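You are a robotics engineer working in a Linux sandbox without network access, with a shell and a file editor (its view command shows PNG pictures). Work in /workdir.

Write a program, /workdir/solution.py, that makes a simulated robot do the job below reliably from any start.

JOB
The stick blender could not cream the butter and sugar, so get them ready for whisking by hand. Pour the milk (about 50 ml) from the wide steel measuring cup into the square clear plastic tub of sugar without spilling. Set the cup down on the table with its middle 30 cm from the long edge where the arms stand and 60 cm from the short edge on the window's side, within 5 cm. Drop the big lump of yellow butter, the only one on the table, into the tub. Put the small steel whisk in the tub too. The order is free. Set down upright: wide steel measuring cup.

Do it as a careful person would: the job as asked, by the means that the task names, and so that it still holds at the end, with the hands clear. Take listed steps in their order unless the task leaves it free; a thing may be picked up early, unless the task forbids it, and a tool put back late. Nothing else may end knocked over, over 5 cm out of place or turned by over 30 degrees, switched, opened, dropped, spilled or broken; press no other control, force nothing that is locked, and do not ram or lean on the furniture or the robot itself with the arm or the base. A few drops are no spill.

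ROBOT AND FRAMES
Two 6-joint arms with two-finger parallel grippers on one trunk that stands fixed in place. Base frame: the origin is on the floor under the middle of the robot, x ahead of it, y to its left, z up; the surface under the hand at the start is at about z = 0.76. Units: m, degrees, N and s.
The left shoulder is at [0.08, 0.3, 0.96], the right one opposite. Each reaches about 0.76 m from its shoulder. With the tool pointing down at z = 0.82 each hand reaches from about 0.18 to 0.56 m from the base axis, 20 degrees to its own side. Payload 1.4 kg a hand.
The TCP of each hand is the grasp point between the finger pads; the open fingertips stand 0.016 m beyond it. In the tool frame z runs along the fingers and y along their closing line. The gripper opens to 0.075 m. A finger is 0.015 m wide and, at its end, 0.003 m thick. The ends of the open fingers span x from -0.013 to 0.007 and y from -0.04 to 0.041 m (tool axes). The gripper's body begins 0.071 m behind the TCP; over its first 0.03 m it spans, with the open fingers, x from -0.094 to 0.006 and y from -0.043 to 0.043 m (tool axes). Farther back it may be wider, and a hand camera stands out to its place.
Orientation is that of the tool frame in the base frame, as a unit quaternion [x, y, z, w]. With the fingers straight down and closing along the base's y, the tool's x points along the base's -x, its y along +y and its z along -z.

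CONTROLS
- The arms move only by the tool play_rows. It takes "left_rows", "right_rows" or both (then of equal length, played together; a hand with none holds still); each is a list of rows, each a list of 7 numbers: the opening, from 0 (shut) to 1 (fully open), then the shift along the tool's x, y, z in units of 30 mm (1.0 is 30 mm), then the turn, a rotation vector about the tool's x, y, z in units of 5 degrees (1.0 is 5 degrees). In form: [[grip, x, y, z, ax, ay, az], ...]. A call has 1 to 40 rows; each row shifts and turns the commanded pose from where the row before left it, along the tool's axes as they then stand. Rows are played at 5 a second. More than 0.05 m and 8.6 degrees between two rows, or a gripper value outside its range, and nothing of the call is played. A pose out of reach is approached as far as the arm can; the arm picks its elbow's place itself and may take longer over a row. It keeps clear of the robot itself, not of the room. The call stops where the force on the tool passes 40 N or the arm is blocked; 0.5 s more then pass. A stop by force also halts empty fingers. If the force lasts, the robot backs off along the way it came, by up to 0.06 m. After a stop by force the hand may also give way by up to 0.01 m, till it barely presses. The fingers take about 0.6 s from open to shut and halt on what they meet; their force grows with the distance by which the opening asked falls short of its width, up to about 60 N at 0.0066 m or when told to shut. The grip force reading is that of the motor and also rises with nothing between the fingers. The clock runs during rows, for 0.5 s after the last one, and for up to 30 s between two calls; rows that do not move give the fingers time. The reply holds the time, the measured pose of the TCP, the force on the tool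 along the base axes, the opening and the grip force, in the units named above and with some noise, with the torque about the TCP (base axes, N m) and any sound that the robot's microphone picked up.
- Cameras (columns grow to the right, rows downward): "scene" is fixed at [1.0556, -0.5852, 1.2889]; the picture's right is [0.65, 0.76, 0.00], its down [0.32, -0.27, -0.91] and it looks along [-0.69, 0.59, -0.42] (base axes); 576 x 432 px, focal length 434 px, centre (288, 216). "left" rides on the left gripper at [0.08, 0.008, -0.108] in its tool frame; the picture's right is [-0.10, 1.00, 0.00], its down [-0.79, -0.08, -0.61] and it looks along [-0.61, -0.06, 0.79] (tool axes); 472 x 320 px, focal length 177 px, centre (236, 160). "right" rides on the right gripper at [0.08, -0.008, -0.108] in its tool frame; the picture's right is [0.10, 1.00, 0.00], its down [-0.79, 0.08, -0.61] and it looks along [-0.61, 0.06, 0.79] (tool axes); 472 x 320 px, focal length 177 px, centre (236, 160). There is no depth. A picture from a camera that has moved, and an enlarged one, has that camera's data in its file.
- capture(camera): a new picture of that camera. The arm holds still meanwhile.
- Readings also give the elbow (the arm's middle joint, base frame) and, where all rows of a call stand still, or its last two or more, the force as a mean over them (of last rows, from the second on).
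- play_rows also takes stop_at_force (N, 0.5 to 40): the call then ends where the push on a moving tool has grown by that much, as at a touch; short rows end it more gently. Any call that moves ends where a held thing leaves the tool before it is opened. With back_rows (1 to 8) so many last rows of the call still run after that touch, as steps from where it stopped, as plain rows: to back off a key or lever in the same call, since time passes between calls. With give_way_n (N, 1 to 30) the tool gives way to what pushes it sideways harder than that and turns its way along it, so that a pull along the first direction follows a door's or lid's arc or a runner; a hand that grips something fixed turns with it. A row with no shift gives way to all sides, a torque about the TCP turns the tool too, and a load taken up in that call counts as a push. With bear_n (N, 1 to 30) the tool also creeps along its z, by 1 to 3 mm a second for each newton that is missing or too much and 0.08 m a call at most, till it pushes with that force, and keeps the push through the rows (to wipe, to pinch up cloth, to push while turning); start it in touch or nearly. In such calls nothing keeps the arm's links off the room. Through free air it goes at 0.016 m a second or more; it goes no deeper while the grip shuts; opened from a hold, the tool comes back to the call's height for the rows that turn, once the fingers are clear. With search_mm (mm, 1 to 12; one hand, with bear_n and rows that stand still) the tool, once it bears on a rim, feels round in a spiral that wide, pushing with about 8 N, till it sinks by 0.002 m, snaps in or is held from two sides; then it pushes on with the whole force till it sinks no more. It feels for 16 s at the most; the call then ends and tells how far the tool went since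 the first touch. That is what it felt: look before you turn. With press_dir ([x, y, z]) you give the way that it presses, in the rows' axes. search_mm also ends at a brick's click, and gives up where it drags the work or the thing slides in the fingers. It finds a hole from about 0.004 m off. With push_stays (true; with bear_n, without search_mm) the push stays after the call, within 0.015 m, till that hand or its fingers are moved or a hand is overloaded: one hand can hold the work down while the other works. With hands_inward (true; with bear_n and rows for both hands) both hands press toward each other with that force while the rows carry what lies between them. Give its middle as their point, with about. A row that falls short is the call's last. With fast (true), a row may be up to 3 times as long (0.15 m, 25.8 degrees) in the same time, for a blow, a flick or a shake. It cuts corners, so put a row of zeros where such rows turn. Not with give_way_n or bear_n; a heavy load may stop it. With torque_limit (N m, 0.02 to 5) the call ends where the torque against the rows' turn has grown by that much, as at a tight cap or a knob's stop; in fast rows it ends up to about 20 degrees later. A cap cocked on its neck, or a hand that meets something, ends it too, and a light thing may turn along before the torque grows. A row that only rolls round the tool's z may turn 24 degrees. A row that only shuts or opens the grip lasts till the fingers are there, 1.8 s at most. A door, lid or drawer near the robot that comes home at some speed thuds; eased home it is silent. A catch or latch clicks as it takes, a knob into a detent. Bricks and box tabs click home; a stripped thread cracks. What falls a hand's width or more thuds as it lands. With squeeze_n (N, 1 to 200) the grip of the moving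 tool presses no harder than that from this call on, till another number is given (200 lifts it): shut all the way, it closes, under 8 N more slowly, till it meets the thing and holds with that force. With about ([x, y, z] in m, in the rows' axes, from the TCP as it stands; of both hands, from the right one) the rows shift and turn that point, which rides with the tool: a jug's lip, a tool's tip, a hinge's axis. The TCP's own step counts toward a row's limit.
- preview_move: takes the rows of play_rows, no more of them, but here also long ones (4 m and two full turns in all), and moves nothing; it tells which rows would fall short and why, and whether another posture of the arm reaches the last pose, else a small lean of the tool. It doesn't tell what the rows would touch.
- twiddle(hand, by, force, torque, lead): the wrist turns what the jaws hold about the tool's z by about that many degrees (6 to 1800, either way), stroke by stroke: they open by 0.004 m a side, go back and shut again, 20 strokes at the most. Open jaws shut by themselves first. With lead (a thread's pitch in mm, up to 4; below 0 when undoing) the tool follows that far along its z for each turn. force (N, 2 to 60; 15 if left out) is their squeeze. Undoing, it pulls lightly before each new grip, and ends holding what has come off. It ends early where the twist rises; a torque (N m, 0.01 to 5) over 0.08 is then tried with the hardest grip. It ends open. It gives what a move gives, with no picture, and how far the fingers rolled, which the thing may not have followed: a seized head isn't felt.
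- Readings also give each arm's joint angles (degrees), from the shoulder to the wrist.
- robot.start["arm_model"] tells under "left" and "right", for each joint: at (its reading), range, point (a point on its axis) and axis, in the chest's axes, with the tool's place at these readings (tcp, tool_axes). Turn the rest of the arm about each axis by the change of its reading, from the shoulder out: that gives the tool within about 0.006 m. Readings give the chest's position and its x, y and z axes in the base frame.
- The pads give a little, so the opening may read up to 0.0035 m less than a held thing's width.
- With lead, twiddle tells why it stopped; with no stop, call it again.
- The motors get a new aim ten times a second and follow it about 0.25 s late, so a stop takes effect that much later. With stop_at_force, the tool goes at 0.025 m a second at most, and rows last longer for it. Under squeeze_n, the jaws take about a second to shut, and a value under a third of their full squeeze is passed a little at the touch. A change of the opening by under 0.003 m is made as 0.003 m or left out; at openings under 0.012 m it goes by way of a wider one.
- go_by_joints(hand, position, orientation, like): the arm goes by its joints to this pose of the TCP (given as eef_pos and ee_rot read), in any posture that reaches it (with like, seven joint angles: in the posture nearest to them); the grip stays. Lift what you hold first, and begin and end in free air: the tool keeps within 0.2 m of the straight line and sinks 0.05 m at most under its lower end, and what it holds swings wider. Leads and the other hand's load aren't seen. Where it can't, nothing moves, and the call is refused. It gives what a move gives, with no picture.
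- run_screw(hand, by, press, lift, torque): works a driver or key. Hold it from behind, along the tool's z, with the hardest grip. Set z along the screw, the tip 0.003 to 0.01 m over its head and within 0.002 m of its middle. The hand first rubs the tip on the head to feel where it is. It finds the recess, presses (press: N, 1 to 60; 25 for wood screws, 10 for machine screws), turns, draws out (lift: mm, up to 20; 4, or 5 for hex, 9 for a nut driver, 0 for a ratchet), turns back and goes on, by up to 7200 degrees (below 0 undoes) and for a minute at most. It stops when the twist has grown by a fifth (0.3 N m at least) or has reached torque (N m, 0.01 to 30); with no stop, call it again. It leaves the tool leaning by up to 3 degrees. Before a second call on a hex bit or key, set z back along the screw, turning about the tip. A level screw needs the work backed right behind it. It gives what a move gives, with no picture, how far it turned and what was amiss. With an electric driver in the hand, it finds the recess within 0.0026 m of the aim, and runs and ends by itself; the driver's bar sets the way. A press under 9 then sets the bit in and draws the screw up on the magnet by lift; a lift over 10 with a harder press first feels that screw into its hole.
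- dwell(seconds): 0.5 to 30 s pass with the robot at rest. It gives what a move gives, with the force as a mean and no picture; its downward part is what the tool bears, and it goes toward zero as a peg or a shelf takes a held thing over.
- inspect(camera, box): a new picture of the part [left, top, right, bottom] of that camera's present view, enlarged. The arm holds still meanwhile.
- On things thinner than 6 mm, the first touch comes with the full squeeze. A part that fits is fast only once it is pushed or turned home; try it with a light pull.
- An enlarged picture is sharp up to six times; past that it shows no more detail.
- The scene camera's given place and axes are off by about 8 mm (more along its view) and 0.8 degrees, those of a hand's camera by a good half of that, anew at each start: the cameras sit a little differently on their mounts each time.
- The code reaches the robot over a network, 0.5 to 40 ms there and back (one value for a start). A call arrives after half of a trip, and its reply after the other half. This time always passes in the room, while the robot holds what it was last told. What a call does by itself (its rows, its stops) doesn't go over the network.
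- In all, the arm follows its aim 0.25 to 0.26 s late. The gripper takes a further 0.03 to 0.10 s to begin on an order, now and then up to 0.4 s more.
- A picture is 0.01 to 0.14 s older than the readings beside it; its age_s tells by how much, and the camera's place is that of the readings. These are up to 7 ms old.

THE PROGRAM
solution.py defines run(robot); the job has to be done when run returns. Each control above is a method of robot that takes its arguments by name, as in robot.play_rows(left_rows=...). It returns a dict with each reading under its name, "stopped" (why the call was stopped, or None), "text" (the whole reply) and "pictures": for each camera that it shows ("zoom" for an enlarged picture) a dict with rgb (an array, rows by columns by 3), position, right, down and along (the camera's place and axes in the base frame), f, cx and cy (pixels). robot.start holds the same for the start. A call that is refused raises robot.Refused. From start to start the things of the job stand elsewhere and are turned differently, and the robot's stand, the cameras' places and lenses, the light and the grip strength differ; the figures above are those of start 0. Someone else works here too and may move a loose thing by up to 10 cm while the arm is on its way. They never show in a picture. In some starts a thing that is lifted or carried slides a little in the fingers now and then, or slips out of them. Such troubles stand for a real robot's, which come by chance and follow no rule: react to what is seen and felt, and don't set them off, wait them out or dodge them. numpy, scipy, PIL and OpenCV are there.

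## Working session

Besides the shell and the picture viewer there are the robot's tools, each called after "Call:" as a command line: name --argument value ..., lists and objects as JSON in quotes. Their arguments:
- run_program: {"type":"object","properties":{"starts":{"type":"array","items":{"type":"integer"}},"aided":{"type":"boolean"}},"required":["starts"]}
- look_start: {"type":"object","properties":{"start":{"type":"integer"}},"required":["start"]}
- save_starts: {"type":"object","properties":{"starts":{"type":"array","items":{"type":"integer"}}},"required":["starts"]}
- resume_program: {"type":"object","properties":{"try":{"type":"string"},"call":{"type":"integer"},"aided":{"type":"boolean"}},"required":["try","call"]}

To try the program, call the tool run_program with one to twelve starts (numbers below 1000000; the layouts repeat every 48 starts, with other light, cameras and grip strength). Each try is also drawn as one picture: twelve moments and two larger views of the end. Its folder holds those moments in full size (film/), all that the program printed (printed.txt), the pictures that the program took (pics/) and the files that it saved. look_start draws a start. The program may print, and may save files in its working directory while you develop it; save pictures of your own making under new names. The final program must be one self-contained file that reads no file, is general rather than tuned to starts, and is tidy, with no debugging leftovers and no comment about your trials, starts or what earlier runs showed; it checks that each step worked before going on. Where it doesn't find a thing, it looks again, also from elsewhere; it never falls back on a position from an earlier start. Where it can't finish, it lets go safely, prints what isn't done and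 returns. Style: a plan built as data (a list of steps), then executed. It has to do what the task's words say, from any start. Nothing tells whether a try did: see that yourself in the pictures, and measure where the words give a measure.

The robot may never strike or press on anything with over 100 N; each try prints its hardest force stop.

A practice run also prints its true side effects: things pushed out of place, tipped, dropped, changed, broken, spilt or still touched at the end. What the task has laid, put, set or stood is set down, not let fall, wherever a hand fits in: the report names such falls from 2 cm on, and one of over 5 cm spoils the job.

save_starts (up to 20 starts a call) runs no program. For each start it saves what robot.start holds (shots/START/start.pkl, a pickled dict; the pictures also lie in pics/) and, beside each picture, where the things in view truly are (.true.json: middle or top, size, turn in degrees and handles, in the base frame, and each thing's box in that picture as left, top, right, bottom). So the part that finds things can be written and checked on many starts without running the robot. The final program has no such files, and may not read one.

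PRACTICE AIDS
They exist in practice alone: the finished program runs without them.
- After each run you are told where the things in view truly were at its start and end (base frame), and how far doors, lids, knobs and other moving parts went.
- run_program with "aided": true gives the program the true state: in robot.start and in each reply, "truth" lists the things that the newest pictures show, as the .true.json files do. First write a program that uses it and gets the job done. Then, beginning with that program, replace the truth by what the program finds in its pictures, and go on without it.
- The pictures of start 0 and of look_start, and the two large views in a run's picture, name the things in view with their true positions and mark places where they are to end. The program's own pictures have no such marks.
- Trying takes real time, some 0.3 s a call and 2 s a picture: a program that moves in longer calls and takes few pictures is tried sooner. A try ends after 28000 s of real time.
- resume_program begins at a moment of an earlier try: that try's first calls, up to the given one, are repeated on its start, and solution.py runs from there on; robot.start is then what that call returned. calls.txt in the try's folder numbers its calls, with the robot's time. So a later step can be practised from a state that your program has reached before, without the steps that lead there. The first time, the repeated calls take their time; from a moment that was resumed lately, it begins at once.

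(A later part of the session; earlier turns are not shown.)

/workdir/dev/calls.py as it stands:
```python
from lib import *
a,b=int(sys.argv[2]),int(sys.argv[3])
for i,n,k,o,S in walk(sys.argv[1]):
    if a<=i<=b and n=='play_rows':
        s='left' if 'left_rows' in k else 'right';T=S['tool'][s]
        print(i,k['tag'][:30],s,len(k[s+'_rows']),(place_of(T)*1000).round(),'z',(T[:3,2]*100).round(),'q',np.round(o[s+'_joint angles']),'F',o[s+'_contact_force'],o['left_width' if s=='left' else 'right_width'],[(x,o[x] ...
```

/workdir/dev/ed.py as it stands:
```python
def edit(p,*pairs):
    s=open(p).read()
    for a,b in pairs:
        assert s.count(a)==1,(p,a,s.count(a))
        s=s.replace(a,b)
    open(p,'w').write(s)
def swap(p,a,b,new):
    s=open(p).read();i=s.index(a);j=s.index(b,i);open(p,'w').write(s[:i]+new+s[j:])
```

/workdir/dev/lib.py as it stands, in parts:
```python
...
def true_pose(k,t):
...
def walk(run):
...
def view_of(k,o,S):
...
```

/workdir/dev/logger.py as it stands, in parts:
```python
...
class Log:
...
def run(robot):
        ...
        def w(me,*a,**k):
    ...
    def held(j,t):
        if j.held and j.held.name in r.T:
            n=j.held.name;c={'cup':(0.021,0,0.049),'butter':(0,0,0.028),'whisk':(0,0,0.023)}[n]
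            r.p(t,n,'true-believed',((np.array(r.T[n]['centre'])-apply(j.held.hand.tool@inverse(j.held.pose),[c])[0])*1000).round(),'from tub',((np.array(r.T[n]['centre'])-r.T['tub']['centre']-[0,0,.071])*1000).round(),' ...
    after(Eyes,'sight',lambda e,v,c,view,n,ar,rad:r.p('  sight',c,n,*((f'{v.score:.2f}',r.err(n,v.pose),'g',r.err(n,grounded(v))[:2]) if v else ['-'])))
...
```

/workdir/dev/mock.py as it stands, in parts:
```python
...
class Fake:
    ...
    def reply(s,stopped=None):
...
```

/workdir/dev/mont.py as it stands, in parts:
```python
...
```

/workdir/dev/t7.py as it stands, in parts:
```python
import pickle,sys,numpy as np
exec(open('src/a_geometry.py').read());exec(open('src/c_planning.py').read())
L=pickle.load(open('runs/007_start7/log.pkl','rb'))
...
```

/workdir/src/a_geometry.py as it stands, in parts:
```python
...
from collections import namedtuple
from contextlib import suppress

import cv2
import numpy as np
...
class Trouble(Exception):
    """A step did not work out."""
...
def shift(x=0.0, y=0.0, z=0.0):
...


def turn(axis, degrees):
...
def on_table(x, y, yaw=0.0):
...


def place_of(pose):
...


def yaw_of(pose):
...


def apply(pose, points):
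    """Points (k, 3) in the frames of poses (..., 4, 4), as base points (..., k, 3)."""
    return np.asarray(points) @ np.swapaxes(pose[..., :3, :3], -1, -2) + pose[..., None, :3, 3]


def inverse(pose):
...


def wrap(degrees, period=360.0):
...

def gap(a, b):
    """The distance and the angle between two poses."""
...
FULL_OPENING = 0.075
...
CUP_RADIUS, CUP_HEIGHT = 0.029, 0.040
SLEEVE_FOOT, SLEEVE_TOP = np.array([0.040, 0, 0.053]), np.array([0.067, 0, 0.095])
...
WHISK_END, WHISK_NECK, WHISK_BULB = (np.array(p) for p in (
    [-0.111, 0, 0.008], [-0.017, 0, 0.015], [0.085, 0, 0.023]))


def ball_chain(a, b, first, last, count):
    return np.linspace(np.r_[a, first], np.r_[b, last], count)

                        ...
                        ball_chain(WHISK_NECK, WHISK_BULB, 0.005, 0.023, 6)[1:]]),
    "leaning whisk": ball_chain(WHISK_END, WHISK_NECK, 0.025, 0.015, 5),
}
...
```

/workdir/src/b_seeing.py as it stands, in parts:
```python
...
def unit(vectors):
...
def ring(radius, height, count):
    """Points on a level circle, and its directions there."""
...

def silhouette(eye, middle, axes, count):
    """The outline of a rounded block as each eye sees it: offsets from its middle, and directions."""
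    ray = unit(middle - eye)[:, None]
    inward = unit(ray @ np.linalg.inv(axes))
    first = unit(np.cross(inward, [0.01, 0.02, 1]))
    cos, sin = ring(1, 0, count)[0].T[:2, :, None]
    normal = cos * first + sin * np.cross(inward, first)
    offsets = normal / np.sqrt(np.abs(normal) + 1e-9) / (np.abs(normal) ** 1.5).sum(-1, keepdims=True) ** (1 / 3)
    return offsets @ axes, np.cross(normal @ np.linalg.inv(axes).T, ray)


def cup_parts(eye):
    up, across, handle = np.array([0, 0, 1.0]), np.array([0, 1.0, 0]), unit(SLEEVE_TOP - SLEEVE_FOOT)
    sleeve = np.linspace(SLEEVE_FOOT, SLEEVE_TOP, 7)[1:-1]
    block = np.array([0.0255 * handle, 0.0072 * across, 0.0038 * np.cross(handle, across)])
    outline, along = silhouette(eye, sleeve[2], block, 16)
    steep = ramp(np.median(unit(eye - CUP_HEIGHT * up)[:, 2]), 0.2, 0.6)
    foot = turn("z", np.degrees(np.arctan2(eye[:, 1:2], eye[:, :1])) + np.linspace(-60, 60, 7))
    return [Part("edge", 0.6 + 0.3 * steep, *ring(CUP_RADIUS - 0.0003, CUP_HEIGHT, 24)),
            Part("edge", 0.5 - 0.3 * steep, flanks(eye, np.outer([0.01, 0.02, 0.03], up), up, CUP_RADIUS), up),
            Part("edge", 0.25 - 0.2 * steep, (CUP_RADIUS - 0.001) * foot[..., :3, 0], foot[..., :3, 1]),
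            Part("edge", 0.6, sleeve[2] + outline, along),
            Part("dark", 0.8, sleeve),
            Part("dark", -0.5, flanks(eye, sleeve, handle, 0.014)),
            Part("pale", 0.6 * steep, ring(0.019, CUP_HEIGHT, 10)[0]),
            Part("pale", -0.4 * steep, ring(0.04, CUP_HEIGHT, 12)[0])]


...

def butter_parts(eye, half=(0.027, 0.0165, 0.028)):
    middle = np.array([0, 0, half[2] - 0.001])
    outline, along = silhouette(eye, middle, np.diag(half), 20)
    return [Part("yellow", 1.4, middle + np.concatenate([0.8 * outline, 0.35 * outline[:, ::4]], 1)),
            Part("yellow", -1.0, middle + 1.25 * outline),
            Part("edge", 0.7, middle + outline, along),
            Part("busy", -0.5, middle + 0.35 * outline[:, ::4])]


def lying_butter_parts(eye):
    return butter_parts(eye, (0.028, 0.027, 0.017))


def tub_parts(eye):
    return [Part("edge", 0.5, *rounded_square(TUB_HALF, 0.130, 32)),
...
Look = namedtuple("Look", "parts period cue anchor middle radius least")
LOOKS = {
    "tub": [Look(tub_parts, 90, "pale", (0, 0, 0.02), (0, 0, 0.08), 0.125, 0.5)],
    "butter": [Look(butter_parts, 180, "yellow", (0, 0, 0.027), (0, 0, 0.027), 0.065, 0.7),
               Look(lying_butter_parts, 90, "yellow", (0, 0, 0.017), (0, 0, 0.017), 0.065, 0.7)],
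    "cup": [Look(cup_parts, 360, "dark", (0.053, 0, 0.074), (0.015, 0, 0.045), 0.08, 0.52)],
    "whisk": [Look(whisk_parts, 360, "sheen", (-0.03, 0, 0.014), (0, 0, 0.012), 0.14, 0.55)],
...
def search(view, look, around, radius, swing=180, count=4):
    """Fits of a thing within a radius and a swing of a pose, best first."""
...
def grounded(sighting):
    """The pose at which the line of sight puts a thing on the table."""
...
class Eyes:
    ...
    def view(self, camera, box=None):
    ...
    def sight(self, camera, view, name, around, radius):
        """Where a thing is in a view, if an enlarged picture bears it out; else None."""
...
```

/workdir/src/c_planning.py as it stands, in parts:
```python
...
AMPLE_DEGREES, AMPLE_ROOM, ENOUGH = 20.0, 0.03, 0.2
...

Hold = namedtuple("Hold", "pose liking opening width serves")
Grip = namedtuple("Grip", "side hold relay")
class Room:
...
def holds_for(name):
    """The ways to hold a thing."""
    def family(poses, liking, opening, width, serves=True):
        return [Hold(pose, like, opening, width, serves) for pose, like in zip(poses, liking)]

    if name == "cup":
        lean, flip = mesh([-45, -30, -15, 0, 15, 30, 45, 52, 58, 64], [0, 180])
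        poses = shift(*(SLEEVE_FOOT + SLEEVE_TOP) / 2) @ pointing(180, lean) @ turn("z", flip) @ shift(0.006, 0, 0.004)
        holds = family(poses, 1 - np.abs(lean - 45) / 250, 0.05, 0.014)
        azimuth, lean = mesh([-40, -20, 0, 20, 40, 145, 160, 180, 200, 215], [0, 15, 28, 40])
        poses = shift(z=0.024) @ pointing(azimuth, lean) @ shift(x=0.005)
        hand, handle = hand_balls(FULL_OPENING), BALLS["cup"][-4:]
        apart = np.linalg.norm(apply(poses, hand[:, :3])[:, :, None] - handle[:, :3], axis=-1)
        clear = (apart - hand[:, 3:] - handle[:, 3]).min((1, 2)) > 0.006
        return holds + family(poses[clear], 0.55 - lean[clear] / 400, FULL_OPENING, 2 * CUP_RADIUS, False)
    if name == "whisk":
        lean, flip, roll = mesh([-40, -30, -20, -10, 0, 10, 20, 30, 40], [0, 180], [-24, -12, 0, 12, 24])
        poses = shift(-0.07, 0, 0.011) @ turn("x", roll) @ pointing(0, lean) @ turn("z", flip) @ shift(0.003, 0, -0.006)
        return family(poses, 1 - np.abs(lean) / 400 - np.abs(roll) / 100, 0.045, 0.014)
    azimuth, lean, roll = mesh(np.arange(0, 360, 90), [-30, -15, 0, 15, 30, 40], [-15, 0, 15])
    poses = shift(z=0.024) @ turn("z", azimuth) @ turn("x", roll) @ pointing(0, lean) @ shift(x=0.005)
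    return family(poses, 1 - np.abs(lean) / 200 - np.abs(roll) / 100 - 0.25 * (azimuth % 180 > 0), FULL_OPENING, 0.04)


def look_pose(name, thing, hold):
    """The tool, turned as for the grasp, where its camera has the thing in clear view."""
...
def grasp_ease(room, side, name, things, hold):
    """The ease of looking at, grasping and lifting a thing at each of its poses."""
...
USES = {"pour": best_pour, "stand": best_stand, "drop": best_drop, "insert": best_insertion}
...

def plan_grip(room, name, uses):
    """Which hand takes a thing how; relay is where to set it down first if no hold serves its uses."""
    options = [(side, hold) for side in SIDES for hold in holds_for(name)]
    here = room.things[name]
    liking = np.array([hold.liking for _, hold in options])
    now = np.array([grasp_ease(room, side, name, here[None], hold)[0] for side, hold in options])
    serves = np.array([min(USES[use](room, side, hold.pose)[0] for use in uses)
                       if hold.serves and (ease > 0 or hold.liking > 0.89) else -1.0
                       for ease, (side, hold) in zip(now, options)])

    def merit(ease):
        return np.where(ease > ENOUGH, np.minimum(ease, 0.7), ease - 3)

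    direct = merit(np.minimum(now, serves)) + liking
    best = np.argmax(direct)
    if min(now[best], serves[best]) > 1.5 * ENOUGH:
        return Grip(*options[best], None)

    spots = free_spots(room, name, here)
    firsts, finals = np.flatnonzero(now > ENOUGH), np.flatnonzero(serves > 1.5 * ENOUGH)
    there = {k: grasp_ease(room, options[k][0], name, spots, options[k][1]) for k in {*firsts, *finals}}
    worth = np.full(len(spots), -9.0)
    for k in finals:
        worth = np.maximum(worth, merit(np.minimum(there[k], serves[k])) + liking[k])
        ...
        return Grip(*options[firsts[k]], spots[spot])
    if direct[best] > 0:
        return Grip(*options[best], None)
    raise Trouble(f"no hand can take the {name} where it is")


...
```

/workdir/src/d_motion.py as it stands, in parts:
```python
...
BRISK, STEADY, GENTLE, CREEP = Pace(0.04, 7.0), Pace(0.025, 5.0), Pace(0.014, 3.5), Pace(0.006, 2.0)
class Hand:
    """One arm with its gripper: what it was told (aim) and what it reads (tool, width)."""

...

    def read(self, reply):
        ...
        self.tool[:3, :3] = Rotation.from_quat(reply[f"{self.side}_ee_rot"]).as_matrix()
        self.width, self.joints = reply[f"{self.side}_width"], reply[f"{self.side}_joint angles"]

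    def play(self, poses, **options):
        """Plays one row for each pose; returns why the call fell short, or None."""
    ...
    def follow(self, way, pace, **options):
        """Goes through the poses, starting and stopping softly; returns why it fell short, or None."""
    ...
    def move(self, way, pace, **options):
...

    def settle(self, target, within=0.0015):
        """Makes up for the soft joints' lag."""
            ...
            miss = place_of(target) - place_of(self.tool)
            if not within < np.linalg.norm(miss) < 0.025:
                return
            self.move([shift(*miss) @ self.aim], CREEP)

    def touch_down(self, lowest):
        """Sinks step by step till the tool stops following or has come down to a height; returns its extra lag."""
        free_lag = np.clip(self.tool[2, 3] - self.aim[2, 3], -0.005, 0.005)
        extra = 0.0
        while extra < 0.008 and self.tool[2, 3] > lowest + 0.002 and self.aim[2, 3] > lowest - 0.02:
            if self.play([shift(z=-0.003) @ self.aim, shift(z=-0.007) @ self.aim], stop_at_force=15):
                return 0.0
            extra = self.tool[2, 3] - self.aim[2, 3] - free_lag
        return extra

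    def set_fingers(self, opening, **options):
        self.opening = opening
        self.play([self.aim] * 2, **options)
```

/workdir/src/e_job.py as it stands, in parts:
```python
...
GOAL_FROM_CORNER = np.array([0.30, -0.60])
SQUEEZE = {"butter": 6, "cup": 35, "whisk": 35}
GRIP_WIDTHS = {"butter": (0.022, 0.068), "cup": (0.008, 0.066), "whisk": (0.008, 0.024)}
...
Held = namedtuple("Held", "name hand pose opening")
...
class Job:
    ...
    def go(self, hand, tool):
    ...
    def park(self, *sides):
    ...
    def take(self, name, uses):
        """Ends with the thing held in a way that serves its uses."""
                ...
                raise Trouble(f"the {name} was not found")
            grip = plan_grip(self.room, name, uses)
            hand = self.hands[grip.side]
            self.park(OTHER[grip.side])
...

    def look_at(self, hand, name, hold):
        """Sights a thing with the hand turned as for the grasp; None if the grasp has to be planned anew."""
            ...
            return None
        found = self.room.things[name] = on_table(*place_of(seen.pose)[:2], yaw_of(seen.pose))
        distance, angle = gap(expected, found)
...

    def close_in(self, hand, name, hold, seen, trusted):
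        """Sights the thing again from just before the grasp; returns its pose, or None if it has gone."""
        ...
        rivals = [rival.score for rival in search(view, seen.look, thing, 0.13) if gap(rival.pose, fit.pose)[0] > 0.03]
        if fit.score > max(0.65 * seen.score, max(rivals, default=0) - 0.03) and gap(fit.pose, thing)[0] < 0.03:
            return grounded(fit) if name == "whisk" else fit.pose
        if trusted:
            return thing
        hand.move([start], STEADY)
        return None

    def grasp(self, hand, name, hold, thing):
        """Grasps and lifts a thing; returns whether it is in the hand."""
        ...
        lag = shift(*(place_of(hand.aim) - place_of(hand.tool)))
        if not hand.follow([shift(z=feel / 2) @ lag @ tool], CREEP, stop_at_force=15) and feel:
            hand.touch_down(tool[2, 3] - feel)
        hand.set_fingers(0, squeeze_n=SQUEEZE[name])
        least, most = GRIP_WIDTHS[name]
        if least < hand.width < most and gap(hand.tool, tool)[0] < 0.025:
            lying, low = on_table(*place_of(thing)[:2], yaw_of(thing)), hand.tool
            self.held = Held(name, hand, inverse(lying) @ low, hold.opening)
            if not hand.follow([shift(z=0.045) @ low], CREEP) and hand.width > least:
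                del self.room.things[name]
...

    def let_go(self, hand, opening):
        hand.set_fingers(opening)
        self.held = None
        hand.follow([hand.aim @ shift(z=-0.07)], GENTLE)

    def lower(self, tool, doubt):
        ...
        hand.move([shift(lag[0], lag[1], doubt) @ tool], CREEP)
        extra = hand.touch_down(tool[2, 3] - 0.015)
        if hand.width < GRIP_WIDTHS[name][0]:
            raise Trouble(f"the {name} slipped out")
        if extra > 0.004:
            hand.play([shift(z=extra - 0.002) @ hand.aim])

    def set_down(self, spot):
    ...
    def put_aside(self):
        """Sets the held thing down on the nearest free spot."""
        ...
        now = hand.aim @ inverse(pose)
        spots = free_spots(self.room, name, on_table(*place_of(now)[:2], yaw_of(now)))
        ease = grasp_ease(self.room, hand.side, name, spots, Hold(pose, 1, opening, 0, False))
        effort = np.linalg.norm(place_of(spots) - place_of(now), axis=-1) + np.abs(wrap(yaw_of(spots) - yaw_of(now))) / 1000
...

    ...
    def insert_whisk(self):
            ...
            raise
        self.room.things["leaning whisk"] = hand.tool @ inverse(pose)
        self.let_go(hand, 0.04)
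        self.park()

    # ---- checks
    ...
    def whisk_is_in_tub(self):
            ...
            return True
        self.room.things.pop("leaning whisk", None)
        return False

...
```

```bash
cd /workdir && python3 - <<'EOF'
import sys;sys.path.insert(0,'dev')
from ed import *
swap('src/b_seeing.py','def silhouette(','def cup_parts(','''def silhouette(eye, corners, rounding, count):
    """The outline of a rounded block as each eye sees it: offsets from its middle, and directions."""
    middle = corners.mean(0)
    ray = middle - eye
    first = unit(np.cross(ray, [0.01, 0.02, 1]))
    plane = np.stack([first, np.cross(unit(ray), first)], 1)
    shrink = 1 + ray @ (corners - middle).T / (ray * ray).sum(-1, keepdims=True)
    flat = (plane @ (corners - middle).T) / shrink[:, None]
    normals, spokes = (ring(1, 0, n)[0][:, :2] for n in (36, count))
    support = (normals @ flat).max(-1) + rounding
    nearness = (spokes @ normals.T).astype(np.float32) / support[:, None].astype(np.float32)
    offsets, facing = spokes / nearness.max(-1)[..., None], normals[nearness.argmax(-1)]
    return offsets @ plane, facing[..., ::-1] * [-1, 1] @ plane


''')
edit('src/b_seeing.py',('''    up, across, handle = np.array([0, 0, 1.0]), np.array([0, 1.0, 0]), unit(SLEEVE_TOP - SLEEVE_FOOT)
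    sleeve = np.linspace(SLEEVE_FOOT, SLEEVE_TOP, 7)[1:-1]
    block = np.array([0.0255 * handle, 0.0072 * across, 0.0038 * np.cross(handle, across)])
    outline, along = silhouette(eye, sleeve[2], block, 16)
''','''    up, across, handle = np.array([0, 0, 1.0]), np.array([0, 1.0, 0]), unit(SLEEVE_TOP - SLEEVE_FOOT)
    sleeve = np.linspace(SLEEVE_FOOT, SLEEVE_TOP, 7)[1:-1]
    block = np.array([0.0255 * handle, 0.0072 * across, 0.0038 * np.cross(handle, across)])
    outline, along = slab_outline(eye, sleeve[2], block, 16)
'''),('def cup_parts(','''def slab_outline(eye, middle, axes, count):
    """The outline of a slim rounded slab as each eye sees it: offsets from its middle, and directions."""
    ray = unit(middle - eye)[:, None]
    inward = unit(ray @ np.linalg.inv(axes))
    first = unit(np.cross(inward, [0.01, 0.02, 1]))
    cos, sin = ring(1, 0, count)[0].T[:2, :, None]
    normal = cos * first + sin * np.cross(inward, first)
    offsets = normal / np.sqrt(np.abs(normal) + 1e-9) / (np.abs(normal) ** 1.5).sum(-1, keepdims=True) ** (1 / 3)
    return offsets @ axes, np.cross(normal @ np.linalg.inv(axes).T, ray)


def cup_parts('''),
('''def butter_parts(eye, half=(0.027, 0.0165, 0.028)):
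    middle = np.array([0, 0, half[2] - 0.001])
    outline, along = silhouette(eye, middle, np.diag(half), 20)
''','''def butter_parts(eye, corners=BUTTER_CORNERS):
    middle = corners.mean(0)
    outline, along = silhouette(eye, corners, BUTTER_ROUNDING, 20)
'''),('''    return butter_parts(eye, (0.028, 0.027, 0.017))''','''    return butter_parts(eye, apply(shift(0, 0.025, 0.017) @ turn("x", 90), BUTTER_CORNERS))'''),
('''Look(butter_parts, 180, "yellow", (0, 0, 0.027), (0, 0, 0.027), 0.065, 0.7)''','''Look(butter_parts, 360, "yellow", (0, 0, 0.027), (0, 0, 0.027), 0.065, 0.7)'''),
('Look(lying_butter_parts, 90,','Look(lying_butter_parts, 360,'))
edit('src/a_geometry.py',('''    [-0.111, 0, 0.008], [-0.017, 0, 0.015], [0.085, 0, 0.023]))
''','''    [-0.111, 0, 0.008], [-0.017, 0, 0.015], [0.085, 0, 0.023]))
BUTTER_ROUNDING = 0.012
BUTTER_CORNERS = np.array([(-15, -6, 11), (-15, 4, 11), (14, -7, 11), (14, 3, 12),
                           (-9, -3, 38), (-8, 5, 45), (9, 0, 44), (10, 4, 46)]) / 1000
'''))
EOF
cat > dev/t32.py <<'EOF'
exec(open('dev/lib.py').read())
import os,time
R={};t0=time.process_time()
for run in sorted(glob.glob('runs/01*')+glob.glob('runs/008*')):
  C=pickle.load(open(run+'/cams.pkl','rb')) if os.path.exists(run+'/cams.pkl') else {}
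  for i,n,k,o,S in walk(run):
    tg=k.get('tag','').split()
    if not(tg and (n,tg[0]) in(('capture','close_in'),('inspect','look_at')) and tg[1] in sys.argv[1]): continue
    nm=tg[1];t=S['T'][nm]
    if t['tilt']>(25 if nm=='whisk' else 0): continue
    v=view_of(k,o,S);P=true_pose(nm,t);look=LOOKS[nm][0];j=i-(n=='inspect')
    f=search(v,look,P,.02,30,3)
    if not f: continue
    f=f[0];ref=[{'cup':(.053,0,.074),'whisk':(-.07,0,.011),'butter':(0,0,.025)}[nm]];row=[]
    tp=apply(P,ref)[0];cal=j in C and C[j][2]>.5
    if cal: tc=shift(*C[j][1]);tc[:3,:3]=C[j][0];tp2=apply(v.camera@inverse(tc),[tp])[0]
    a,b=apply(f.pose,ref)[0],apply(grounded(f),ref)[0];T=S['tool'][k['camera']][:3,:3]
    R.setdefault((nm,tg[0]),[]).append((cal,f.score,wrap(yaw_of(f.pose)-yaw_of(P),180 if nm=='butter' else 360),(a-tp)@T*1000,(b-tp)@T*1000,*(((a-tp2)@T*1000,(b-tp2)@T*1000) if cal else ()),run[9:],i))
pickle.dump(R,open('dev/t32.pkl','wb'))
for key,L in R.items():
    print(key,len(L),'score',np.percentile([l[1] for l in L],[0,10,50]).round(2).tolist(),'yaw',np.percentile(np.abs([l[2] for l in L]),[50,90,100]))
    for lab,sel,c in(('base',L,3),('hand',[l for l in L if l[0]],5)):
        A,B=np.array([l[c] for l in sel]),np.array([l[c+1] for l in sel])
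        for w in(0,.5,1): E=A+w*(B-A);print('  ',lab,len(sel),'w',w,'mean',E.mean(0),'sd',E.std(0),'max',np.abs(E).max(0))
print(time.process_time()-t0)
EOF
python3 dev/t32.py butter,cup,whisk
```

```text
('butter', 'look_at') 36 score [0.93, 0.99, 1.06] yaw [2.6 6.9 8. ]
   base 36 w 0 mean [-3.3  0.4 -4.4] sd [10.6  4.4  4.8] max [19.4 11.  14.5]
   base 36 w 0.5 mean [-4.1  0.5 -1.6] sd [10.5  4.4  3.3] max [20.  11.   7.5]
   base 36 w 1 mean [-4.8  0.6  1.3] sd [10.5  4.5  2.9] max [20.7 11.  10.4]
   hand 27 w 0 mean [-0.3 -1.6 -1. ] sd [3.1 1.9 5.1] max [ 9.6  4.6 10.2]
   hand 27 w 0.5 mean [-0.9 -1.4  1.6] sd [2.9 1.8 5.2] max [10.   4.3 13.1]
   hand 27 w 1 mean [-1.6 -1.3  4.3] sd [2.9 1.8 6. ] max [10.4  4.5 18. ]
('butter', 'close_in') 20 score [0.81, 0.92, 1.02] yaw [3.9 7.8 8. ]
   base 20 w 0 mean [ 0.1  1.  -4.5] sd [9.4 2.4 4.3] max [14.7  6.4 10.9]
   base 20 w 0.5 mean [-1.3  1.2 -1.8] sd [9.7 2.5 3. ] max [15.3  6.5  5.7]
   base 20 w 1 mean [-2.8  1.3  0.8] sd [10.1  2.6  3.3] max [18.7  6.6 11. ]
   hand 11 w 0 mean [-0.9 -0.7 -1. ] sd [5.7 1.8 4.1] max [13.5  3.5  6.5]
   hand 11 w 0.5 mean [-2.4 -0.7  1.7] sd [6.4 1.8 5. ] max [17.7  3.5 11.7]
   hand 11 w 1 mean [-3.9 -0.6  4.4] sd [7.3 1.9 6.8] max [21.8  3.5 18.6]
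('cup', 'look_at') 36 score [0.35, 0.6, 0.77] yaw [ 2.4  7.3 18.5]
   base 36 w 0 mean [-7.8  2.3 -1.5] sd [10.1  8.   6.8] max [26.9 19.3 17.7]
   base 36 w 0.5 mean [-11.5   3.2   9.6] sd [14.9  9.1 14.9] max [42.7 22.4 42.6]
   base 36 w 1 mean [-15.2   4.1  20.8] sd [19.9 10.3 29.2] max [58.6 25.6 84.7]
   hand 17 w 0 mean [-0.5 -0.3 -1.5] sd [2.  2.9 5.6] max [ 5.2  9.9 19.8]
   hand 17 w 0.5 mean [-1.6 -0.2  2.8] sd [3.1 3.4 6.6] max [10.2 12.2 25.1]
   hand 17 w 1 mean [-2.6 -0.2  7.1] sd [ 4.5  4.  12.9] max [15.3 14.5 47.7]
('cup', 'close_in') 29 score [0.68, 0.72, 0.81] yaw [1.7 6.9 9. ]
   base 29 w 0 mean [-5.3  1.5 -0.6] sd [8.  6.6 6.2] max [22.2 15.9 12.3]
   base 29 w 0.5 mean [-8.8  1.9  7.1] sd [13.4  7.1 12.8] max [38.1 16.9 39.2]
   base 29 w 1 mean [-12.2   2.2  14.8] sd [19.2  7.7 25.9] max [54.  18.8 77.3]
   hand 12 w 0 mean [ 0.  -0.4 -1.2] sd [2.  1.5 4. ] max [5.5 3.  9.7]
   hand 12 w 0.5 mean [-2.1 -0.4  3.8] sd [4.  1.7 7. ] max [14.1  3.9 23.3]
   hand 12 w 1 mean [-4.2 -0.4  8.9] sd [ 6.9  2.  13.9] max [26.   4.8 51.9]
('whisk', 'look_at') 30 score [0.71, 0.74, 0.78] yaw [2.9 5.3 5.9]
   base 30 w 0 mean [-0.7  3.3 -1.2] sd [ 7.6 10.2  7.5] max [14.7 22.5 23.8]
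   base 30 w 0.5 mean [-0.9  3.3 -1.2] sd [ 7.6 10.2  3.5] max [17.1 22.3  9.2]
   base 30 w 1 mean [-1.1  3.3 -1.1] sd [ 8.1 10.1  3.7] max [20.6 22.2 12.2]
   hand 27 w 0 mean [-3.2 -1.2  5.8] sd [6.  4.2 8.1] max [14.2  9.9 23.8]
   hand 27 w 0.5 mean [-3.3 -1.2  5.5] sd [6.2 4.2 6.4] max [15.9  9.9 23.7]
   hand 27 w 1 mean [-3.4 -1.2  5.3] sd [6.9 4.2 8. ] max [18.1  9.9 23.7]
('whisk', 'close_in') 23 score [0.5, 0.56, 0.74] yaw [1.9 4.5 5. ]
   base 23 w 0 mean [-5.3  2.7  4.6] sd [ 8.8  4.8 16.1] max [23.4 11.5 53. ]
   base 23 w 0.5 mean [-3.1  2.5  1.3] sd [6.8 4.6 6. ] max [19.6 11.5 16.7]
   base 23 w 1 mean [-1.   2.3 -2. ] sd [10.4  4.3  6.4] max [24.2 11.5 20.3]
   hand 9 w 0 mean [-0.2 -1.1 -0.3] sd [4.7 3.4 6.5] max [ 8.3  8.7 13.9]
   hand 9 w 0.5 mean [-0.4 -1.1  0.5] sd [4.7 3.4 5.4] max [8.5 8.7 8.6]
   hand 9 w 1 mean [-0.6 -1.   1.3] sd [4.7 3.4 5.3] max [8.7 8.7 8.9]
35.144009772000004
```

```bash
cd /workdir && cat > dev/t33.py <<'EOF'
exec(open('dev/lib.py').read())
ims=[];lab=[]
for run in sorted(glob.glob('runs/010*')):
  W=list(walk(run))
  for i,n,k,o,S in W:
    tg=k.get('tag','').split()
    if not(n=='capture' and tg[:2]==['close_in','cup']): continue
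    c=k['camera'];g=[w for w in W[i+1:i+8] if w[1]=='play_rows' and w[2].get('squeeze_n')]
    if not g: continue
    G=g[0][4]['tool'][c];w=g[0][4]['width'][c]
    if w>.03: continue
    v=view_of(k,o,S);P=true_pose('cup',S['T']['cup']);f=search(v,LOOKS['cup'][0],P,.02,30,3)[0]
    mid=(SLEEVE_FOOT+SLEEVE_TOP)/2;a=apply(inverse(G)@f.pose,[mid])[0]*1000;b=apply(inverse(G)@P,[mid])[0]*1000
    print(run[9:],i,c[0],'lean',round(np.degrees(np.arccos(-G[2,2]))),'xup',round(G[2,0],1),'w',w,'seen in tool',a.round(),'true in tool',b.round())
EOF
python3 dev/t33.py
```

```text
start1 84 l lean 30 xup -0.5 w 0.0166 seen in tool [-8. -4. -4.] true in tool [2. 5. 0.]
start1 106 r lean 64 xup -0.9 w 0.0166 seen in tool [-4.  0. -3.] true in tool [ 19. -13.  -4.]
start10 83 l lean 45 xup -0.7 w 0.0168 seen in tool [-4. -0. -5.] true in tool [-7.  4. -8.]
start10 118 l lean 45 xup -0.7 w 0.017 seen in tool [-5.  1. -4.] true in tool [-9.  6. -9.]
start10 137 l lean 64 xup -0.9 w 0.0168 seen in tool [-6.  0. -5.] true in tool [-13.   3. -11.]
start12 161 l lean 58 xup -0.8 w 0.0163 seen in tool [-2.  2. -2.] true in tool [-1.  5.  1.]
start17 108 l lean 16 xup -0.3 w 0.0164 seen in tool [-5.  0. -4.] true in tool [-4.  0. -6.]
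start17 130 r lean 58 xup -0.9 w 0.0168 seen in tool [-11.  -1.  -5.] true in tool [  4.  -6. -17.]
start2 133 l lean 15 xup -0.3 w 0.0168 seen in tool [-4.  2. -0.] true in tool [-7. -1.  1.]
start2 155 r lean 64 xup -0.9 w 0.0168 seen in tool [-4.  2. -6.] true in tool [-11.   0. -13.]
start28 86 l lean 15 xup -0.3 w 0.0167 seen in tool [-7. -1. -4.] true in tool [-10.   3.   0.]
start28 107 r lean 64 xup -0.9 w 0.0165 seen in tool [-9. -1. -4.] true in tool [ -1.  -6. -12.]
start29 103 l lean 30 xup -0.5 w 0.0166 seen in tool [-1. -4.  4.] true in tool [ 2. -8.  7.]
start29 127 r lean 64 xup -0.9 w 0.0168 seen in tool [-4. -2. -4.] true in tool [  5. -18.   8.]
start3 105 l lean 64 xup -0.9 w 0.0164 seen in tool [-5. -5. -4.] true in tool [-3. -2. -8.]
start4 88 r lean 30 xup -0.5 w 0.0163 seen in tool [-12.  -0.  -4.] true in tool [-11.   1.   3.]
start4 111 r lean 64 xup -0.9 w 0.0166 seen in tool [-4.  1. -5.] true in tool [-1.  2. -9.]
start6 96 l lean 16 xup -0.3 w 0.0167 seen in tool [-4. -1. -4.] true in tool [ 4. -0.  0.]
start6 117 r lean 64 xup -0.9 w 0.0163 seen in tool [10.  4.  2.] true in tool [14. -3.  5.]
start7 86 l lean 15 xup -0.3 w 0.0165 seen in tool [-6.  2. -2.] true in tool [-14.   4.  10.]
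start7 107 r lean 64 xup -0.9 w 0.0165 seen in tool [ 6. -2.  1.] true in tool [ 15. -14.  13.]
start9 83 l lean 30 xup -0.5 w 0.0168 seen in tool [-5. -0. -3.] true in tool [ 4.  0. -9.]
start9 104 r lean 58 xup -0.8 w 0.013 seen in tool [ 4. -4.  3.] true in tool [22. -6.  0.]
```

```bash
cd /workdir && python3 dev/calls.py runs/010_start9 102 111 | cut -c1-150; python3 dev/calls.py runs/010_start6 115 124 | cut -c1-150;python3 dev/calls.py runs/010_start7 105 113 | cut -c1-150; grep -h 'close_in cup' runs/010_start{9,6,7}/dev.txt
```

```text
102 close_in cup take right 5 [402.  40. 867.] z [ 85.  -1. -53.] q [ 57.  30.   0. 108.   2. 135.  39.] F [-3.0, -4.0, 1.0] 0.0494 []
103 close_in cup take right 3 [403.  43. 865.] z [ 85.  -1. -53.] q [ 57.  30.   0. 107.   2. 135.  39.] F [-3.4, -3.5, 0.9] 0.0494 []
105 grasp cup take right 4 [413.  36. 857.] z [ 84.   4. -54.] q [ 54.  30.   0. 110.  -5. 132.  34.] F [1.0, 3.4, -1.1] 0.0494 []
106 grasp cup take right 3 [413.  36. 857.] z [ 84.   4. -53.] q [ 54.  30.   0. 110.  -5. 132.  34.] F [1.1, 0.5, -0.6] 0.0494 []
107 grasp cup take right 3 [413.  35. 857.] z [ 84.   4. -54.] q [ 54.  30.   0. 110.  -4. 132.  34.] F [1.2, 4.2, -3.1] 0.0494 []
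108 grasp cup take right 8 [441.  41. 852.] z [ 85.   5. -53.] q [ 52.  34.   0. 106.  -7. 130.  31.] F [-3.1, -2.2, 1.2] 0.0494 []
109 grasp cup take right 2 [443.  42. 853.] z [ 85.   5. -53.] q [ 52.  34.   0. 106.  -7. 129.  31.] F [-2.0, -2.4, 1.8] 0.013 []
110 grasp cup take right 10 [439.  37. 881.] z [ 83.   3. -56.] q [ 52.  31.   0. 102.   2. 129.  31.] F [-0.2, -0.1, -3.2] 0.0127 []
115 close_in cup take right 5 [421. 108. 857.] z [-16.  88. -44.] q [ 36.  45.   0.  88.   6.  36. -43.] F [-5.6, -3.2, 1.5] 0.0507 []
116 close_in cup take right 4 [417. 111. 852.] z [-17.  88. -44.] q [ 37.  45.   0.  88.   5.  36. -43.] F [-3.3, -2.7, 0.7] 0.0507 []
118 grasp cup take right 4 [412. 117. 839.] z [-11.  89. -44.] q [ 38.  45.   0.  93.  -4.  40. -36.] F [3.9, 1.8, -1.1] 0.0507 []
119 grasp cup take right 4 [412. 117. 844.] z [-11.  89. -44.] q [ 38.  45.   0.  93.  -3.  40. -36.] F [-1.6, -2.4, -1.9] 0.0507 []
120 grasp cup take right 3 [413. 119. 847.] z [-11.  89. -44.] q [ 38.  44.   0.  92.  -3.  40. -36.] F [-0.3, -1.0, -2.3] 0.0507 []
121 grasp cup take right 8 [410. 151. 846.] z [-11.  89. -43.] q [ 41.  48.   0.  87.  -4.  42. -32.] F [-4.5, -5.5, 1.8] 0.0507 []
122 grasp cup take right 2 [412. 153. 848.] z [-10.  90. -43.] q [ 41.  48.   0.  87.  -5.  42. -32.] F [-3.1, -3.3, 1.2] 0.0163 []
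123 grasp cup take right 11 [408. 147. 871.] z [-12.  88. -46.] q [ 41.  45.   0.  85.   4.  42. -32.] F [0.7, 0.2, -4.1] 0.0163 []
105 close_in cup take right 4 [389. 132. 856.] z [ 89.  13. -43.] q [ 64.  41.   0.  97.  -8. 139.  33.] F [0.6, 0.6, 0.8] 0.0495 []
106 close_in cup take right 3 [389. 132. 856.] z [ 89.  13. -43.] q [ 64.  41.   0.  97.  -8. 139.  33.] F [-0.5, 0.5, 1.0] 0.0495 []
108 grasp cup take right 4 [401. 124. 851.] z [ 89.  15. -44.] q [ 62.  41.   0.  98. -11. 136.  30.] F [0.0, 1.1, 0.8] 0.0495 []
109 grasp cup take right 3 [401. 124. 852.] z [ 88.  15. -44.] q [ 62.  41.   0.  98. -10. 136.  30.] F [2.4, 2.6, -2.2] 0.0495 []
110 grasp cup take right 3 [401. 123. 855.] z [ 88.  15. -44.] q [ 62.  41.   0.  98. -10. 136.  30.] F [0.5, 2.8, -3.4] 0.0495 []
111 grasp cup take right 8 [432. 129. 851.] z [ 89.  15. -44.] q [ 59.  45.   0.  93. -11. 133.  27.] F [-3.4, -4.2, 1.5] 0.0495 []
112 grasp cup take right 2 [433. 131. 853.] z [ 89.  16. -43.] q [ 59.  45.   0.  93. -11. 133.  27.] F [-1.5, -1.9, 0.6] 0.0165 []
113 grasp cup take right 11 [429. 125. 877.] z [ 87.  14. -47.] q [ 59.  41.   0.  90.  -2. 133.  27.] F [-1.9, -3.1, -4.1] 0.0165 []
84 t74 close_in cup False step [-0. -2. -1.] err [ 4 -9  0 -3]
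105 t107 close_in cup False step [ 2. -1. -1.] err [11  4 14  1]
97 t91 close_in cup False step [-0.  1. -2.] err [ 7 -4  6 -7]
118 t122 close_in cup False step [ 4.  1. -1.] err [-7 -2  5  1]
87 t80 close_in cup False step [-6. -4.  4.] err [-10  -4   9  -2]
108 t113 close_in cup False step [ 3. -6.  2.] err [-10  17  14   6]
```

```bash
cd /workdir && grep 'TRUE\|STOP\|REFUSED\|reach\|GONE\|TUB MOVED\|FAILED' runs/010_start{1,3,6,7,17,28,29}/dev.txt | grep -v 'TRUE lower whisk\|let_go - ins' | sed 's#runs/010_start##; s#/dev.txt##' | cut -c1-135; grep -h 'at tub' runs/010_*/dev.txt | awk 'NR%2==0' | sed 's/.*at tub //; s/true-believed//; s/from tub//; s/\.//g; s/  */ /g' | sort | tr '\n' '|'
```

```text
1:169 t218 TRUE grasp whisk take whisk [0.318, -0.321, 0.783] -> [0.329, -0.325, 0.782] 47.0 17
6:57 t43 TRUE close_in butter take butter [0.368, -0.206, 0.789] -> [0.32, -0.172, 0.789] -170.0 0
6:61 t48 close_in butter False GONE
6:74 t65 TRUE grasp butter take butter [0.32, -0.172, 0.789] -> [0.325, -0.172, 0.789] -168.0 1
6:178 t216 TRUE grasp whisk take whisk [0.552, -0.336, 0.783] -> [0.554, -0.331, 0.782] -171.0 25
6:201 t246 TRUE grasp whisk take whisk [0.489, -0.36, 0.782] -> [0.488, -0.356, 0.782] -175.0 14
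7:75 t70 TRUE drop_butter - butter [0.594, -0.074, 0.799] -> [0.588, -0.065, 0.794] 82.0 103
7:76 t73 TRUE park - drop_butter butter [0.588, -0.065, 0.794] -> [0.585, -0.062, 0.793] 43.0 106
7:113 t122 TRUE grasp cup take cup [0.473, 0.12, 0.808] -> [0.473, 0.124, 0.809] -81.0 4
7:173 t209 TRUE grasp whisk take whisk [0.498, -0.37, 0.783] -> [0.505, -0.381, 0.782] 28.0 26
7:196 t247 TRUE grasp whisk take whisk [0.429, -0.205, 0.782] -> [0.445, -0.204, 0.78] 94.0 52
7:199 t253 STOP insert_whisk - None stopped in row 9 (right hand): the held thing left the tool;
7:242 t307 TRUE grasp whisk take whisk [0.494, -0.288, 0.772] -> [0.506, -0.292, 0.772] 72.0 125
17:56 t43 TRUE close_in butter take butter [0.429, 0.08, 0.789] -> [0.418, 0.139, 0.789] -132.0 0
17:59 t46 close_in butter False GONE
17:74 t64 TRUE grasp butter take butter [0.418, 0.14, 0.789] -> [0.422, 0.14, 0.792] -123.0 12
17:75 t68 STOP grasp butter take None stopped in row 10 (left hand): the held thing left the tool;
17:78 t72 grasp butter FAILED 0.0748
17:190 t248 TRUE grasp whisk take whisk [0.382, -0.277, 0.783] -> [0.396, -0.278, 0.782] 80.0 27
28:64 t53 TRUE grasp butter take butter [0.396, -0.257, 0.789] -> [0.399, -0.253, 0.789] 71.0 0
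28:72 t64 TRUE drop_butter - butter [0.539, -0.138, 0.804] -> [0.542, -0.146, 0.799] 120.0 63
28:112 t114 TRUE grasp cup take cup [0.355, 0.091, 0.808] -> [0.347, 0.092, 0.809] -1.0 1
28:165 t200 TRUE grasp whisk take whisk [0.582, -0.329, 0.783] -> [0.59, -0.323, 0.782] -55.0 15
28:188 t238 TRUE grasp whisk take whisk [0.418, -0.195, 0.782] -> [0.413, -0.198, 0.782] -66.0 19
29:68 t60 STOP grasp butter take None stopped in row 7 (right hand): the held thing left the tool;
29:71 t64 grasp butter FAILED 0.075
29:109 t112 TRUE grasp cup take cup [0.424, 0.119, 0.808] -> [0.43, 0.116, 0.809] 169.0 1
29:132 t154 TRUE grasp cup take cup [0.4, 0.094, 0.808] -> [0.397, 0.097, 0.809] -47.0 0
29:214 t289 STOP grasp whisk take None stopped in row 13 (right hand): the held thing left the tool
29:217 t293 grasp whisk FAILED 0.0449
29:231 t310 TRUE grasp whisk take whisk [0.409, -0.264, 0.782] -> [0.413, -0.263, 0.782] -78.0 18
butter [ 1 -2 -11] [14 -1 14] tilt 49|butter [ 2 3 11] [-2 -3 35] tilt 49|butter [ 5 -7 -11] [15 -7 13] tilt 32|butter [ 8 -5 -1] [10 -2 29] tilt 69|butter [-2 -8 -6] [ 5 -3 19] tilt 54|butter [10 2 4] [ 6 -5 31] tilt 37|butter [11 5 9] [ 8 7 38] tilt 28|butter [12 -4 1] [15 -1 29] tilt 20|butter [5 1 5] [-6 9 35] tilt 29|butter [6 5 9] [11 -4 32] tilt 61|butter [7 3 6] [12 -3 35] tilt 44|cup [ -3 4 -12] [-54 -10 70] tilt 3|cup [ 1 -0 -7] [-41 -34 74] tilt 2|cup [ 1 1 -3] [ 19 -54 78] tilt 8|cup [ 7 -13 4] [-25 29 83] tilt 5|cup [-1 -1 5] [-40 19 86] tilt 2|cup [-14 5 -4] [-52 49 76] tilt 6|cup [-3 -0 1] [-68 24 81] tilt 1|cup [-4 -0 -5] [-40 -29 74] tilt 1|cup [-4 -7 5] [ 12 -64 86] tilt 4|cup [-6 4 3] [-35 49 87] tilt 1|cup [-7 -5 0] [ -5 -55 80] tilt 2|cup [11 -6 5] [-20 38 86] tilt 3|whisk [ -0 8 -11] [-3 5 25] tilt 81|whisk [ -2 1 -22] [ 4 -7 16] tilt 94|whisk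 [ 0 -3 -20] [-6 -1 16] tilt 96|whisk [ 1 -8 -20] [ 5 -5 19] tilt 81|whisk [ 1 3 -1] [-23 -2 36] tilt 87|whisk [ 1 7 -5] [ 4 -4 31] tilt 84|whisk [ 14 -6 -12] [ 17 -18 28] tilt 83|whisk [ 2 1 -12] [-20 5 19] tilt 85|whisk [ 2 2 -3] [-11 11 33] tilt 87|whisk [ 4 -9 -8] [ -5 -16 27] tilt 81|whisk [ 6 12 -25] [13 12 13] tilt 106|whisk [3 3 2] [-2 2 36] tilt 91|
```

```bash
cd /workdir && python3 - <<'EOF'
import sys;sys.path.insert(0,'dev')
from ed import *
A,B,C,D,E=[f'src/{n}.py' for n in('a_geometry','b_seeing','c_planning','d_motion','e_job')]
edit(A,('from contextlib import suppress\n','from contextlib import suppress\nfrom functools import partial\n'),
('''    "leaning whisk": ball_chain(WHISK_END, WHISK_NECK, 0.025, 0.015, 5),''','''    "whisk in the tub": np.array([(0, 0, 0.13, 0.115)]),'''))
edit(B,('def butter_parts(eye, corners=BUTTER_CORNERS):','def butter_parts(corners, eye):'),
('''def lying_butter_parts(eye):
    return butter_parts(eye, apply(shift(0, 0.025, 0.017) @ turn("x", 90), BUTTER_CORNERS))


''',''))
swap(B,'    "butter": [Look(','    "cup": [Look(','''    "butter": [Look(partial(butter_parts, apply(turn("z", flip) @ rest, BUTTER_CORNERS)), 180, "yellow", middle, middle, 0.065, 0.7)
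               for rest, middle in ((shift(), (0, 0, 0.027)), (shift(0, 0.027, 0.017) @ turn("x", 90), (0, 0, 0.017)))
               for flip in (0, 180)],
''')
edit(C,('''    return family(poses, 1 - np.abs(lean) / 200 - np.abs(roll) / 100 - 0.25 * (azimuth % 180 > 0), FULL_OPENING, 0.04)''',
'''    liking, broad = 1 - np.abs(lean) / 200 - np.abs(roll) / 100, azimuth % 180 == 0
    return family(poses[broad], liking[broad], 0.066) + family(poses[~broad], liking[~broad] - 0.3, FULL_OPENING)'''),
('''Hold = namedtuple("Hold", "pose liking opening width serves")''','''Hold = namedtuple("Hold", "pose liking opening serves")'''),
('''    def family(poses, liking, opening, width, serves=True):
        return [Hold(pose, like, opening, width, serves) for''','''    def family(poses, liking, opening, serves=True):
        return [Hold(pose, like, opening, serves) for'''),
(', 0.05, 0.014)',', 0.05)'),('FULL_OPENING, 2 * CUP_RADIUS, False)','FULL_OPENING, False)'),(', 0.045, 0.014)',', 0.045)'),
('''def plan_grip(room, name, uses):
    """Which hand takes a thing how; relay is where to set it down first if no hold serves its uses."""''',
'''def plan_grip(room, name, uses, enough):
    """Which hand takes a thing how, or None; relay is where to set it down first if no hold serves its uses."""'''),
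('''min(USES[use](room, side, hold.pose)[0] for use in uses)
''','''min((USES[use](room, side, hold.pose)[0] for use in uses), default=1)
'''),
('np.where(ease > ENOUGH, np.minimum(ease, 0.7), ease - 3)','np.where(ease > enough, np.minimum(ease, 0.7), ease - 3)'),
('np.flatnonzero(now > ENOUGH), np','np.flatnonzero(now > enough), np'),
('''    if direct[best] > 0:
        return Grip(*options[best], None)
    raise Trouble(f"no hand can take the {name} where it is")''','''    return Grip(*options[best], None) if direct[best] > 0 else None'''))
edit(D,('''        self.width, self.joints = reply[f"{self.side}_width"], reply[f"{self.side}_joint angles"]
''','''        self.width, self.joints = reply[f"{self.side}_width"], reply[f"{self.side}_joint angles"]
        self.push = reply[f"{self.side}_contact_force"][2]
'''),('what it reads (tool, width)','what it reads (tool, width, push from below)'))
swap(D,'    def touch_down(','    def set_fingers(','''    def touch_down(self, lowest):
        """Sinks step by step till the tool bears on something or has come down to a height, and eases off."""
        free_lag, free_push = np.clip(self.tool[2, 3] - self.aim[2, 3], -0.005, 0.005), self.push
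        extra = 0.0
        while (extra < 0.008 and self.push < free_push + 8
               and self.tool[2, 3] > lowest + 0.002 and self.aim[2, 3] > lowest - 0.02):
            if self.play([shift(z=-0.003) @ self.aim, shift(z=-0.007) @ self.aim], stop_at_force=15):
                return
            extra = self.tool[2, 3] - self.aim[2, 3] - free_lag
        if extra > 0.004:
            self.play([shift(z=extra - 0.001) @ self.aim])

''')
edit(E,('SQUEEZE = {"butter": 6, "cup": 35, "whisk": 35}','SQUEEZE = {"butter": 6, "cup": 55, "whisk": 55}\nLIFT = {"butter": 0.04, "cup": 0.025, "whisk": 0.04}'),
('''            grip = plan_grip(self.room, name, uses)
''','''            grip = plan_grip(self.room, name, uses, ENOUGH) or plan_grip(self.room, name, uses, ENOUGH / 4)
            if grip is None:
                self.make_room(name)
                continue
'''),
('''        if not hand.follow([shift(z=feel / 2) @ lag @ tool], CREEP, stop_at_force=15) and feel:
            hand.touch_down(tool[2, 3] - feel)
''','''        if not hand.follow([shift(z=feel / 2) @ lag @ tool], CREEP, stop_at_force=15):
            if feel:
                hand.touch_down(tool[2, 3] - feel)
            else:
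                hand.settle(tool, within=0.004, stop_at_force=15)
'''),
('''            if not hand.follow([shift(z=0.045) @ low], CREEP) and hand.width > least:''','''            if not hand.follow([shift(z=LIFT[name] + 0.008) @ low], CREEP) and hand.width > least:'''),
('''        extra = hand.touch_down(tool[2, 3] - 0.015)
        if hand.width < GRIP_WIDTHS[name][0]:
            raise Trouble(f"the {name} slipped out")
        if extra > 0.004:
            hand.play([shift(z=extra - 0.002) @ hand.aim])
''','''        hand.touch_down(tool[2, 3] - 0.015)
        if hand.width < GRIP_WIDTHS[name][0]:
            raise Trouble(f"the {name} slipped out")
'''),
('Hold(pose, 1, opening, 0, False)','Hold(pose, 1, opening, False)'),
('''        self.room.things["leaning whisk"] = hand.tool @ inverse(pose)
        self.let_go(hand, 0.04)
        self.park()
''','''        self.let_go(hand, 0.04, 0.035)
        hand.follow([shift(z=0.05) @ hand.aim, above], GENTLE)
        self.room.things["whisk in the tub"] = self.room.things["tub"]
        self.park()
'''),
('self.room.things.pop("leaning whisk", None)','self.room.things.pop("whisk in the tub", None)'),
('''    def let_go(self, hand, opening):''','''    def let_go(self, hand, opening, back=0.07):'''),('hand.aim @ shift(z=-0.07)], GENTLE)','hand.aim @ shift(z=-back)], GENTLE)'))
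swap(E,'    def look_at(','    def close_in(','''    def make_room(self, name):
        """Moves the whisk off if it lies in the way of a thing's grasp."""
        things = self.room.things
        if name == "whisk" or "whisk" not in things or gap(things[name], things["whisk"])[0] > 0.18:
            raise Trouble(f"no hand can take the {name} where it is")
        self.take("whisk", [])
        self.put_aside()

    def look_at(self, hand, name, hold):
        """Sights a thing with the hand turned as for the grasp; None if the grasp has to be planned anew."""
        hand.opening = hold.opening
        for _ in range(3):
            expected = self.room.things[name]
            self.go(hand, look_pose(name, expected, hold.pose))
            seen = self.eyes.sight(hand.side, self.eyes.view(hand.side), name, expected, 0.17)
            if seen is None:
                self.doubted[name].append(place_of(self.room.things.pop(name)))
                return None
            if not self.can_grasp(hand, name, hold, seen.pose):
                return None
            distance, angle = gap(expected, self.room.things[name])
            if distance < 0.03 and angle < 15:
                return seen
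        return None

    def can_grasp(self, hand, name, hold, thing):
        """Notes where a thing has been seen; returns whether the hold can be had there."""
        self.room.things[name] = lying(thing)
        return grasp_ease(self.room, hand.side, name, lying(thing)[None], hold)[0] > 0

''')
edit(E,('''        if fit.score > max(0.65 * seen.score, max(rivals, default=0) - 0.03) and gap(fit.pose, thing)[0] < 0.03:
            return grounded(fit) if name == "whisk" else fit.pose
        if trusted:
            return thing
''','''        stayed = fit.score > max(0.65 * seen.score, max(rivals, default=0) - 0.03) and gap(fit.pose, thing)[0] < 0.03
        if stayed:
            thing = grounded(fit) if name == "whisk" else fit.pose
        if trusted or stayed and self.can_grasp(hand, name, hold, thing):
            return thing
'''),
('''            lying, low = on_table(*place_of(thing)[:2], yaw_of(thing)), hand.tool
            self.held = Held(name, hand, inverse(lying) @ low, hold.opening)''','''            low = hand.tool
            self.held = Held(name, hand, inverse(lying(thing)) @ low, hold.opening)'''),
('on_table(*place_of(now)[:2], yaw_of(now))','lying(now)'),
('on_table(*place_of(seen.pose)[:2], yaw_of(seen.pose))','lying(seen.pose)'))
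edit(A,('''def apply(pose, points):''','''def lying(pose):
    """The pose on the table straight below."""
    return on_table(*place_of(pose)[:2], yaw_of(pose))


def apply(pose, points):'''))
edit(D,('def settle(self, target, within=0.0015):','def settle(self, target, within=0.002, **options):'),
('''            if not within < np.linalg.norm(miss) < 0.025:
                return
            self.move([shift(*miss) @ self.aim], CREEP)''','''            if not within < np.linalg.norm(miss) < 0.025:
                return
            self.move([shift(*miss) @ self.aim], CREEP, **options)'''))
EOF
grep -n "level_way(\|above = \|above @" src/e_job.py
```

```text
298:        start, above = hand.aim @ inverse(pose), shift(z=0.035) @ spot
300:            hand.move(level_way(self.room, name, hand.side, pose, start, above, 0.05), GENTLE)
302:            self.go(hand, above @ pose)
303:        hand.settle(above @ pose, within=0.004)
359:        above = shift(z=0.015) @ tilted(0) @ inverse(pose)
360:        hand.move(level_way(self.room, "cup", hand.side, pose, hand.aim @ inverse(pose), above, 0.05), GENTLE)
375:            hand.follow([*tilted(np.linspace(tilt, 0, 20)), above @ pose], STEADY)
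386:        above = shift(z=WHISK_RISE) @ tool
```

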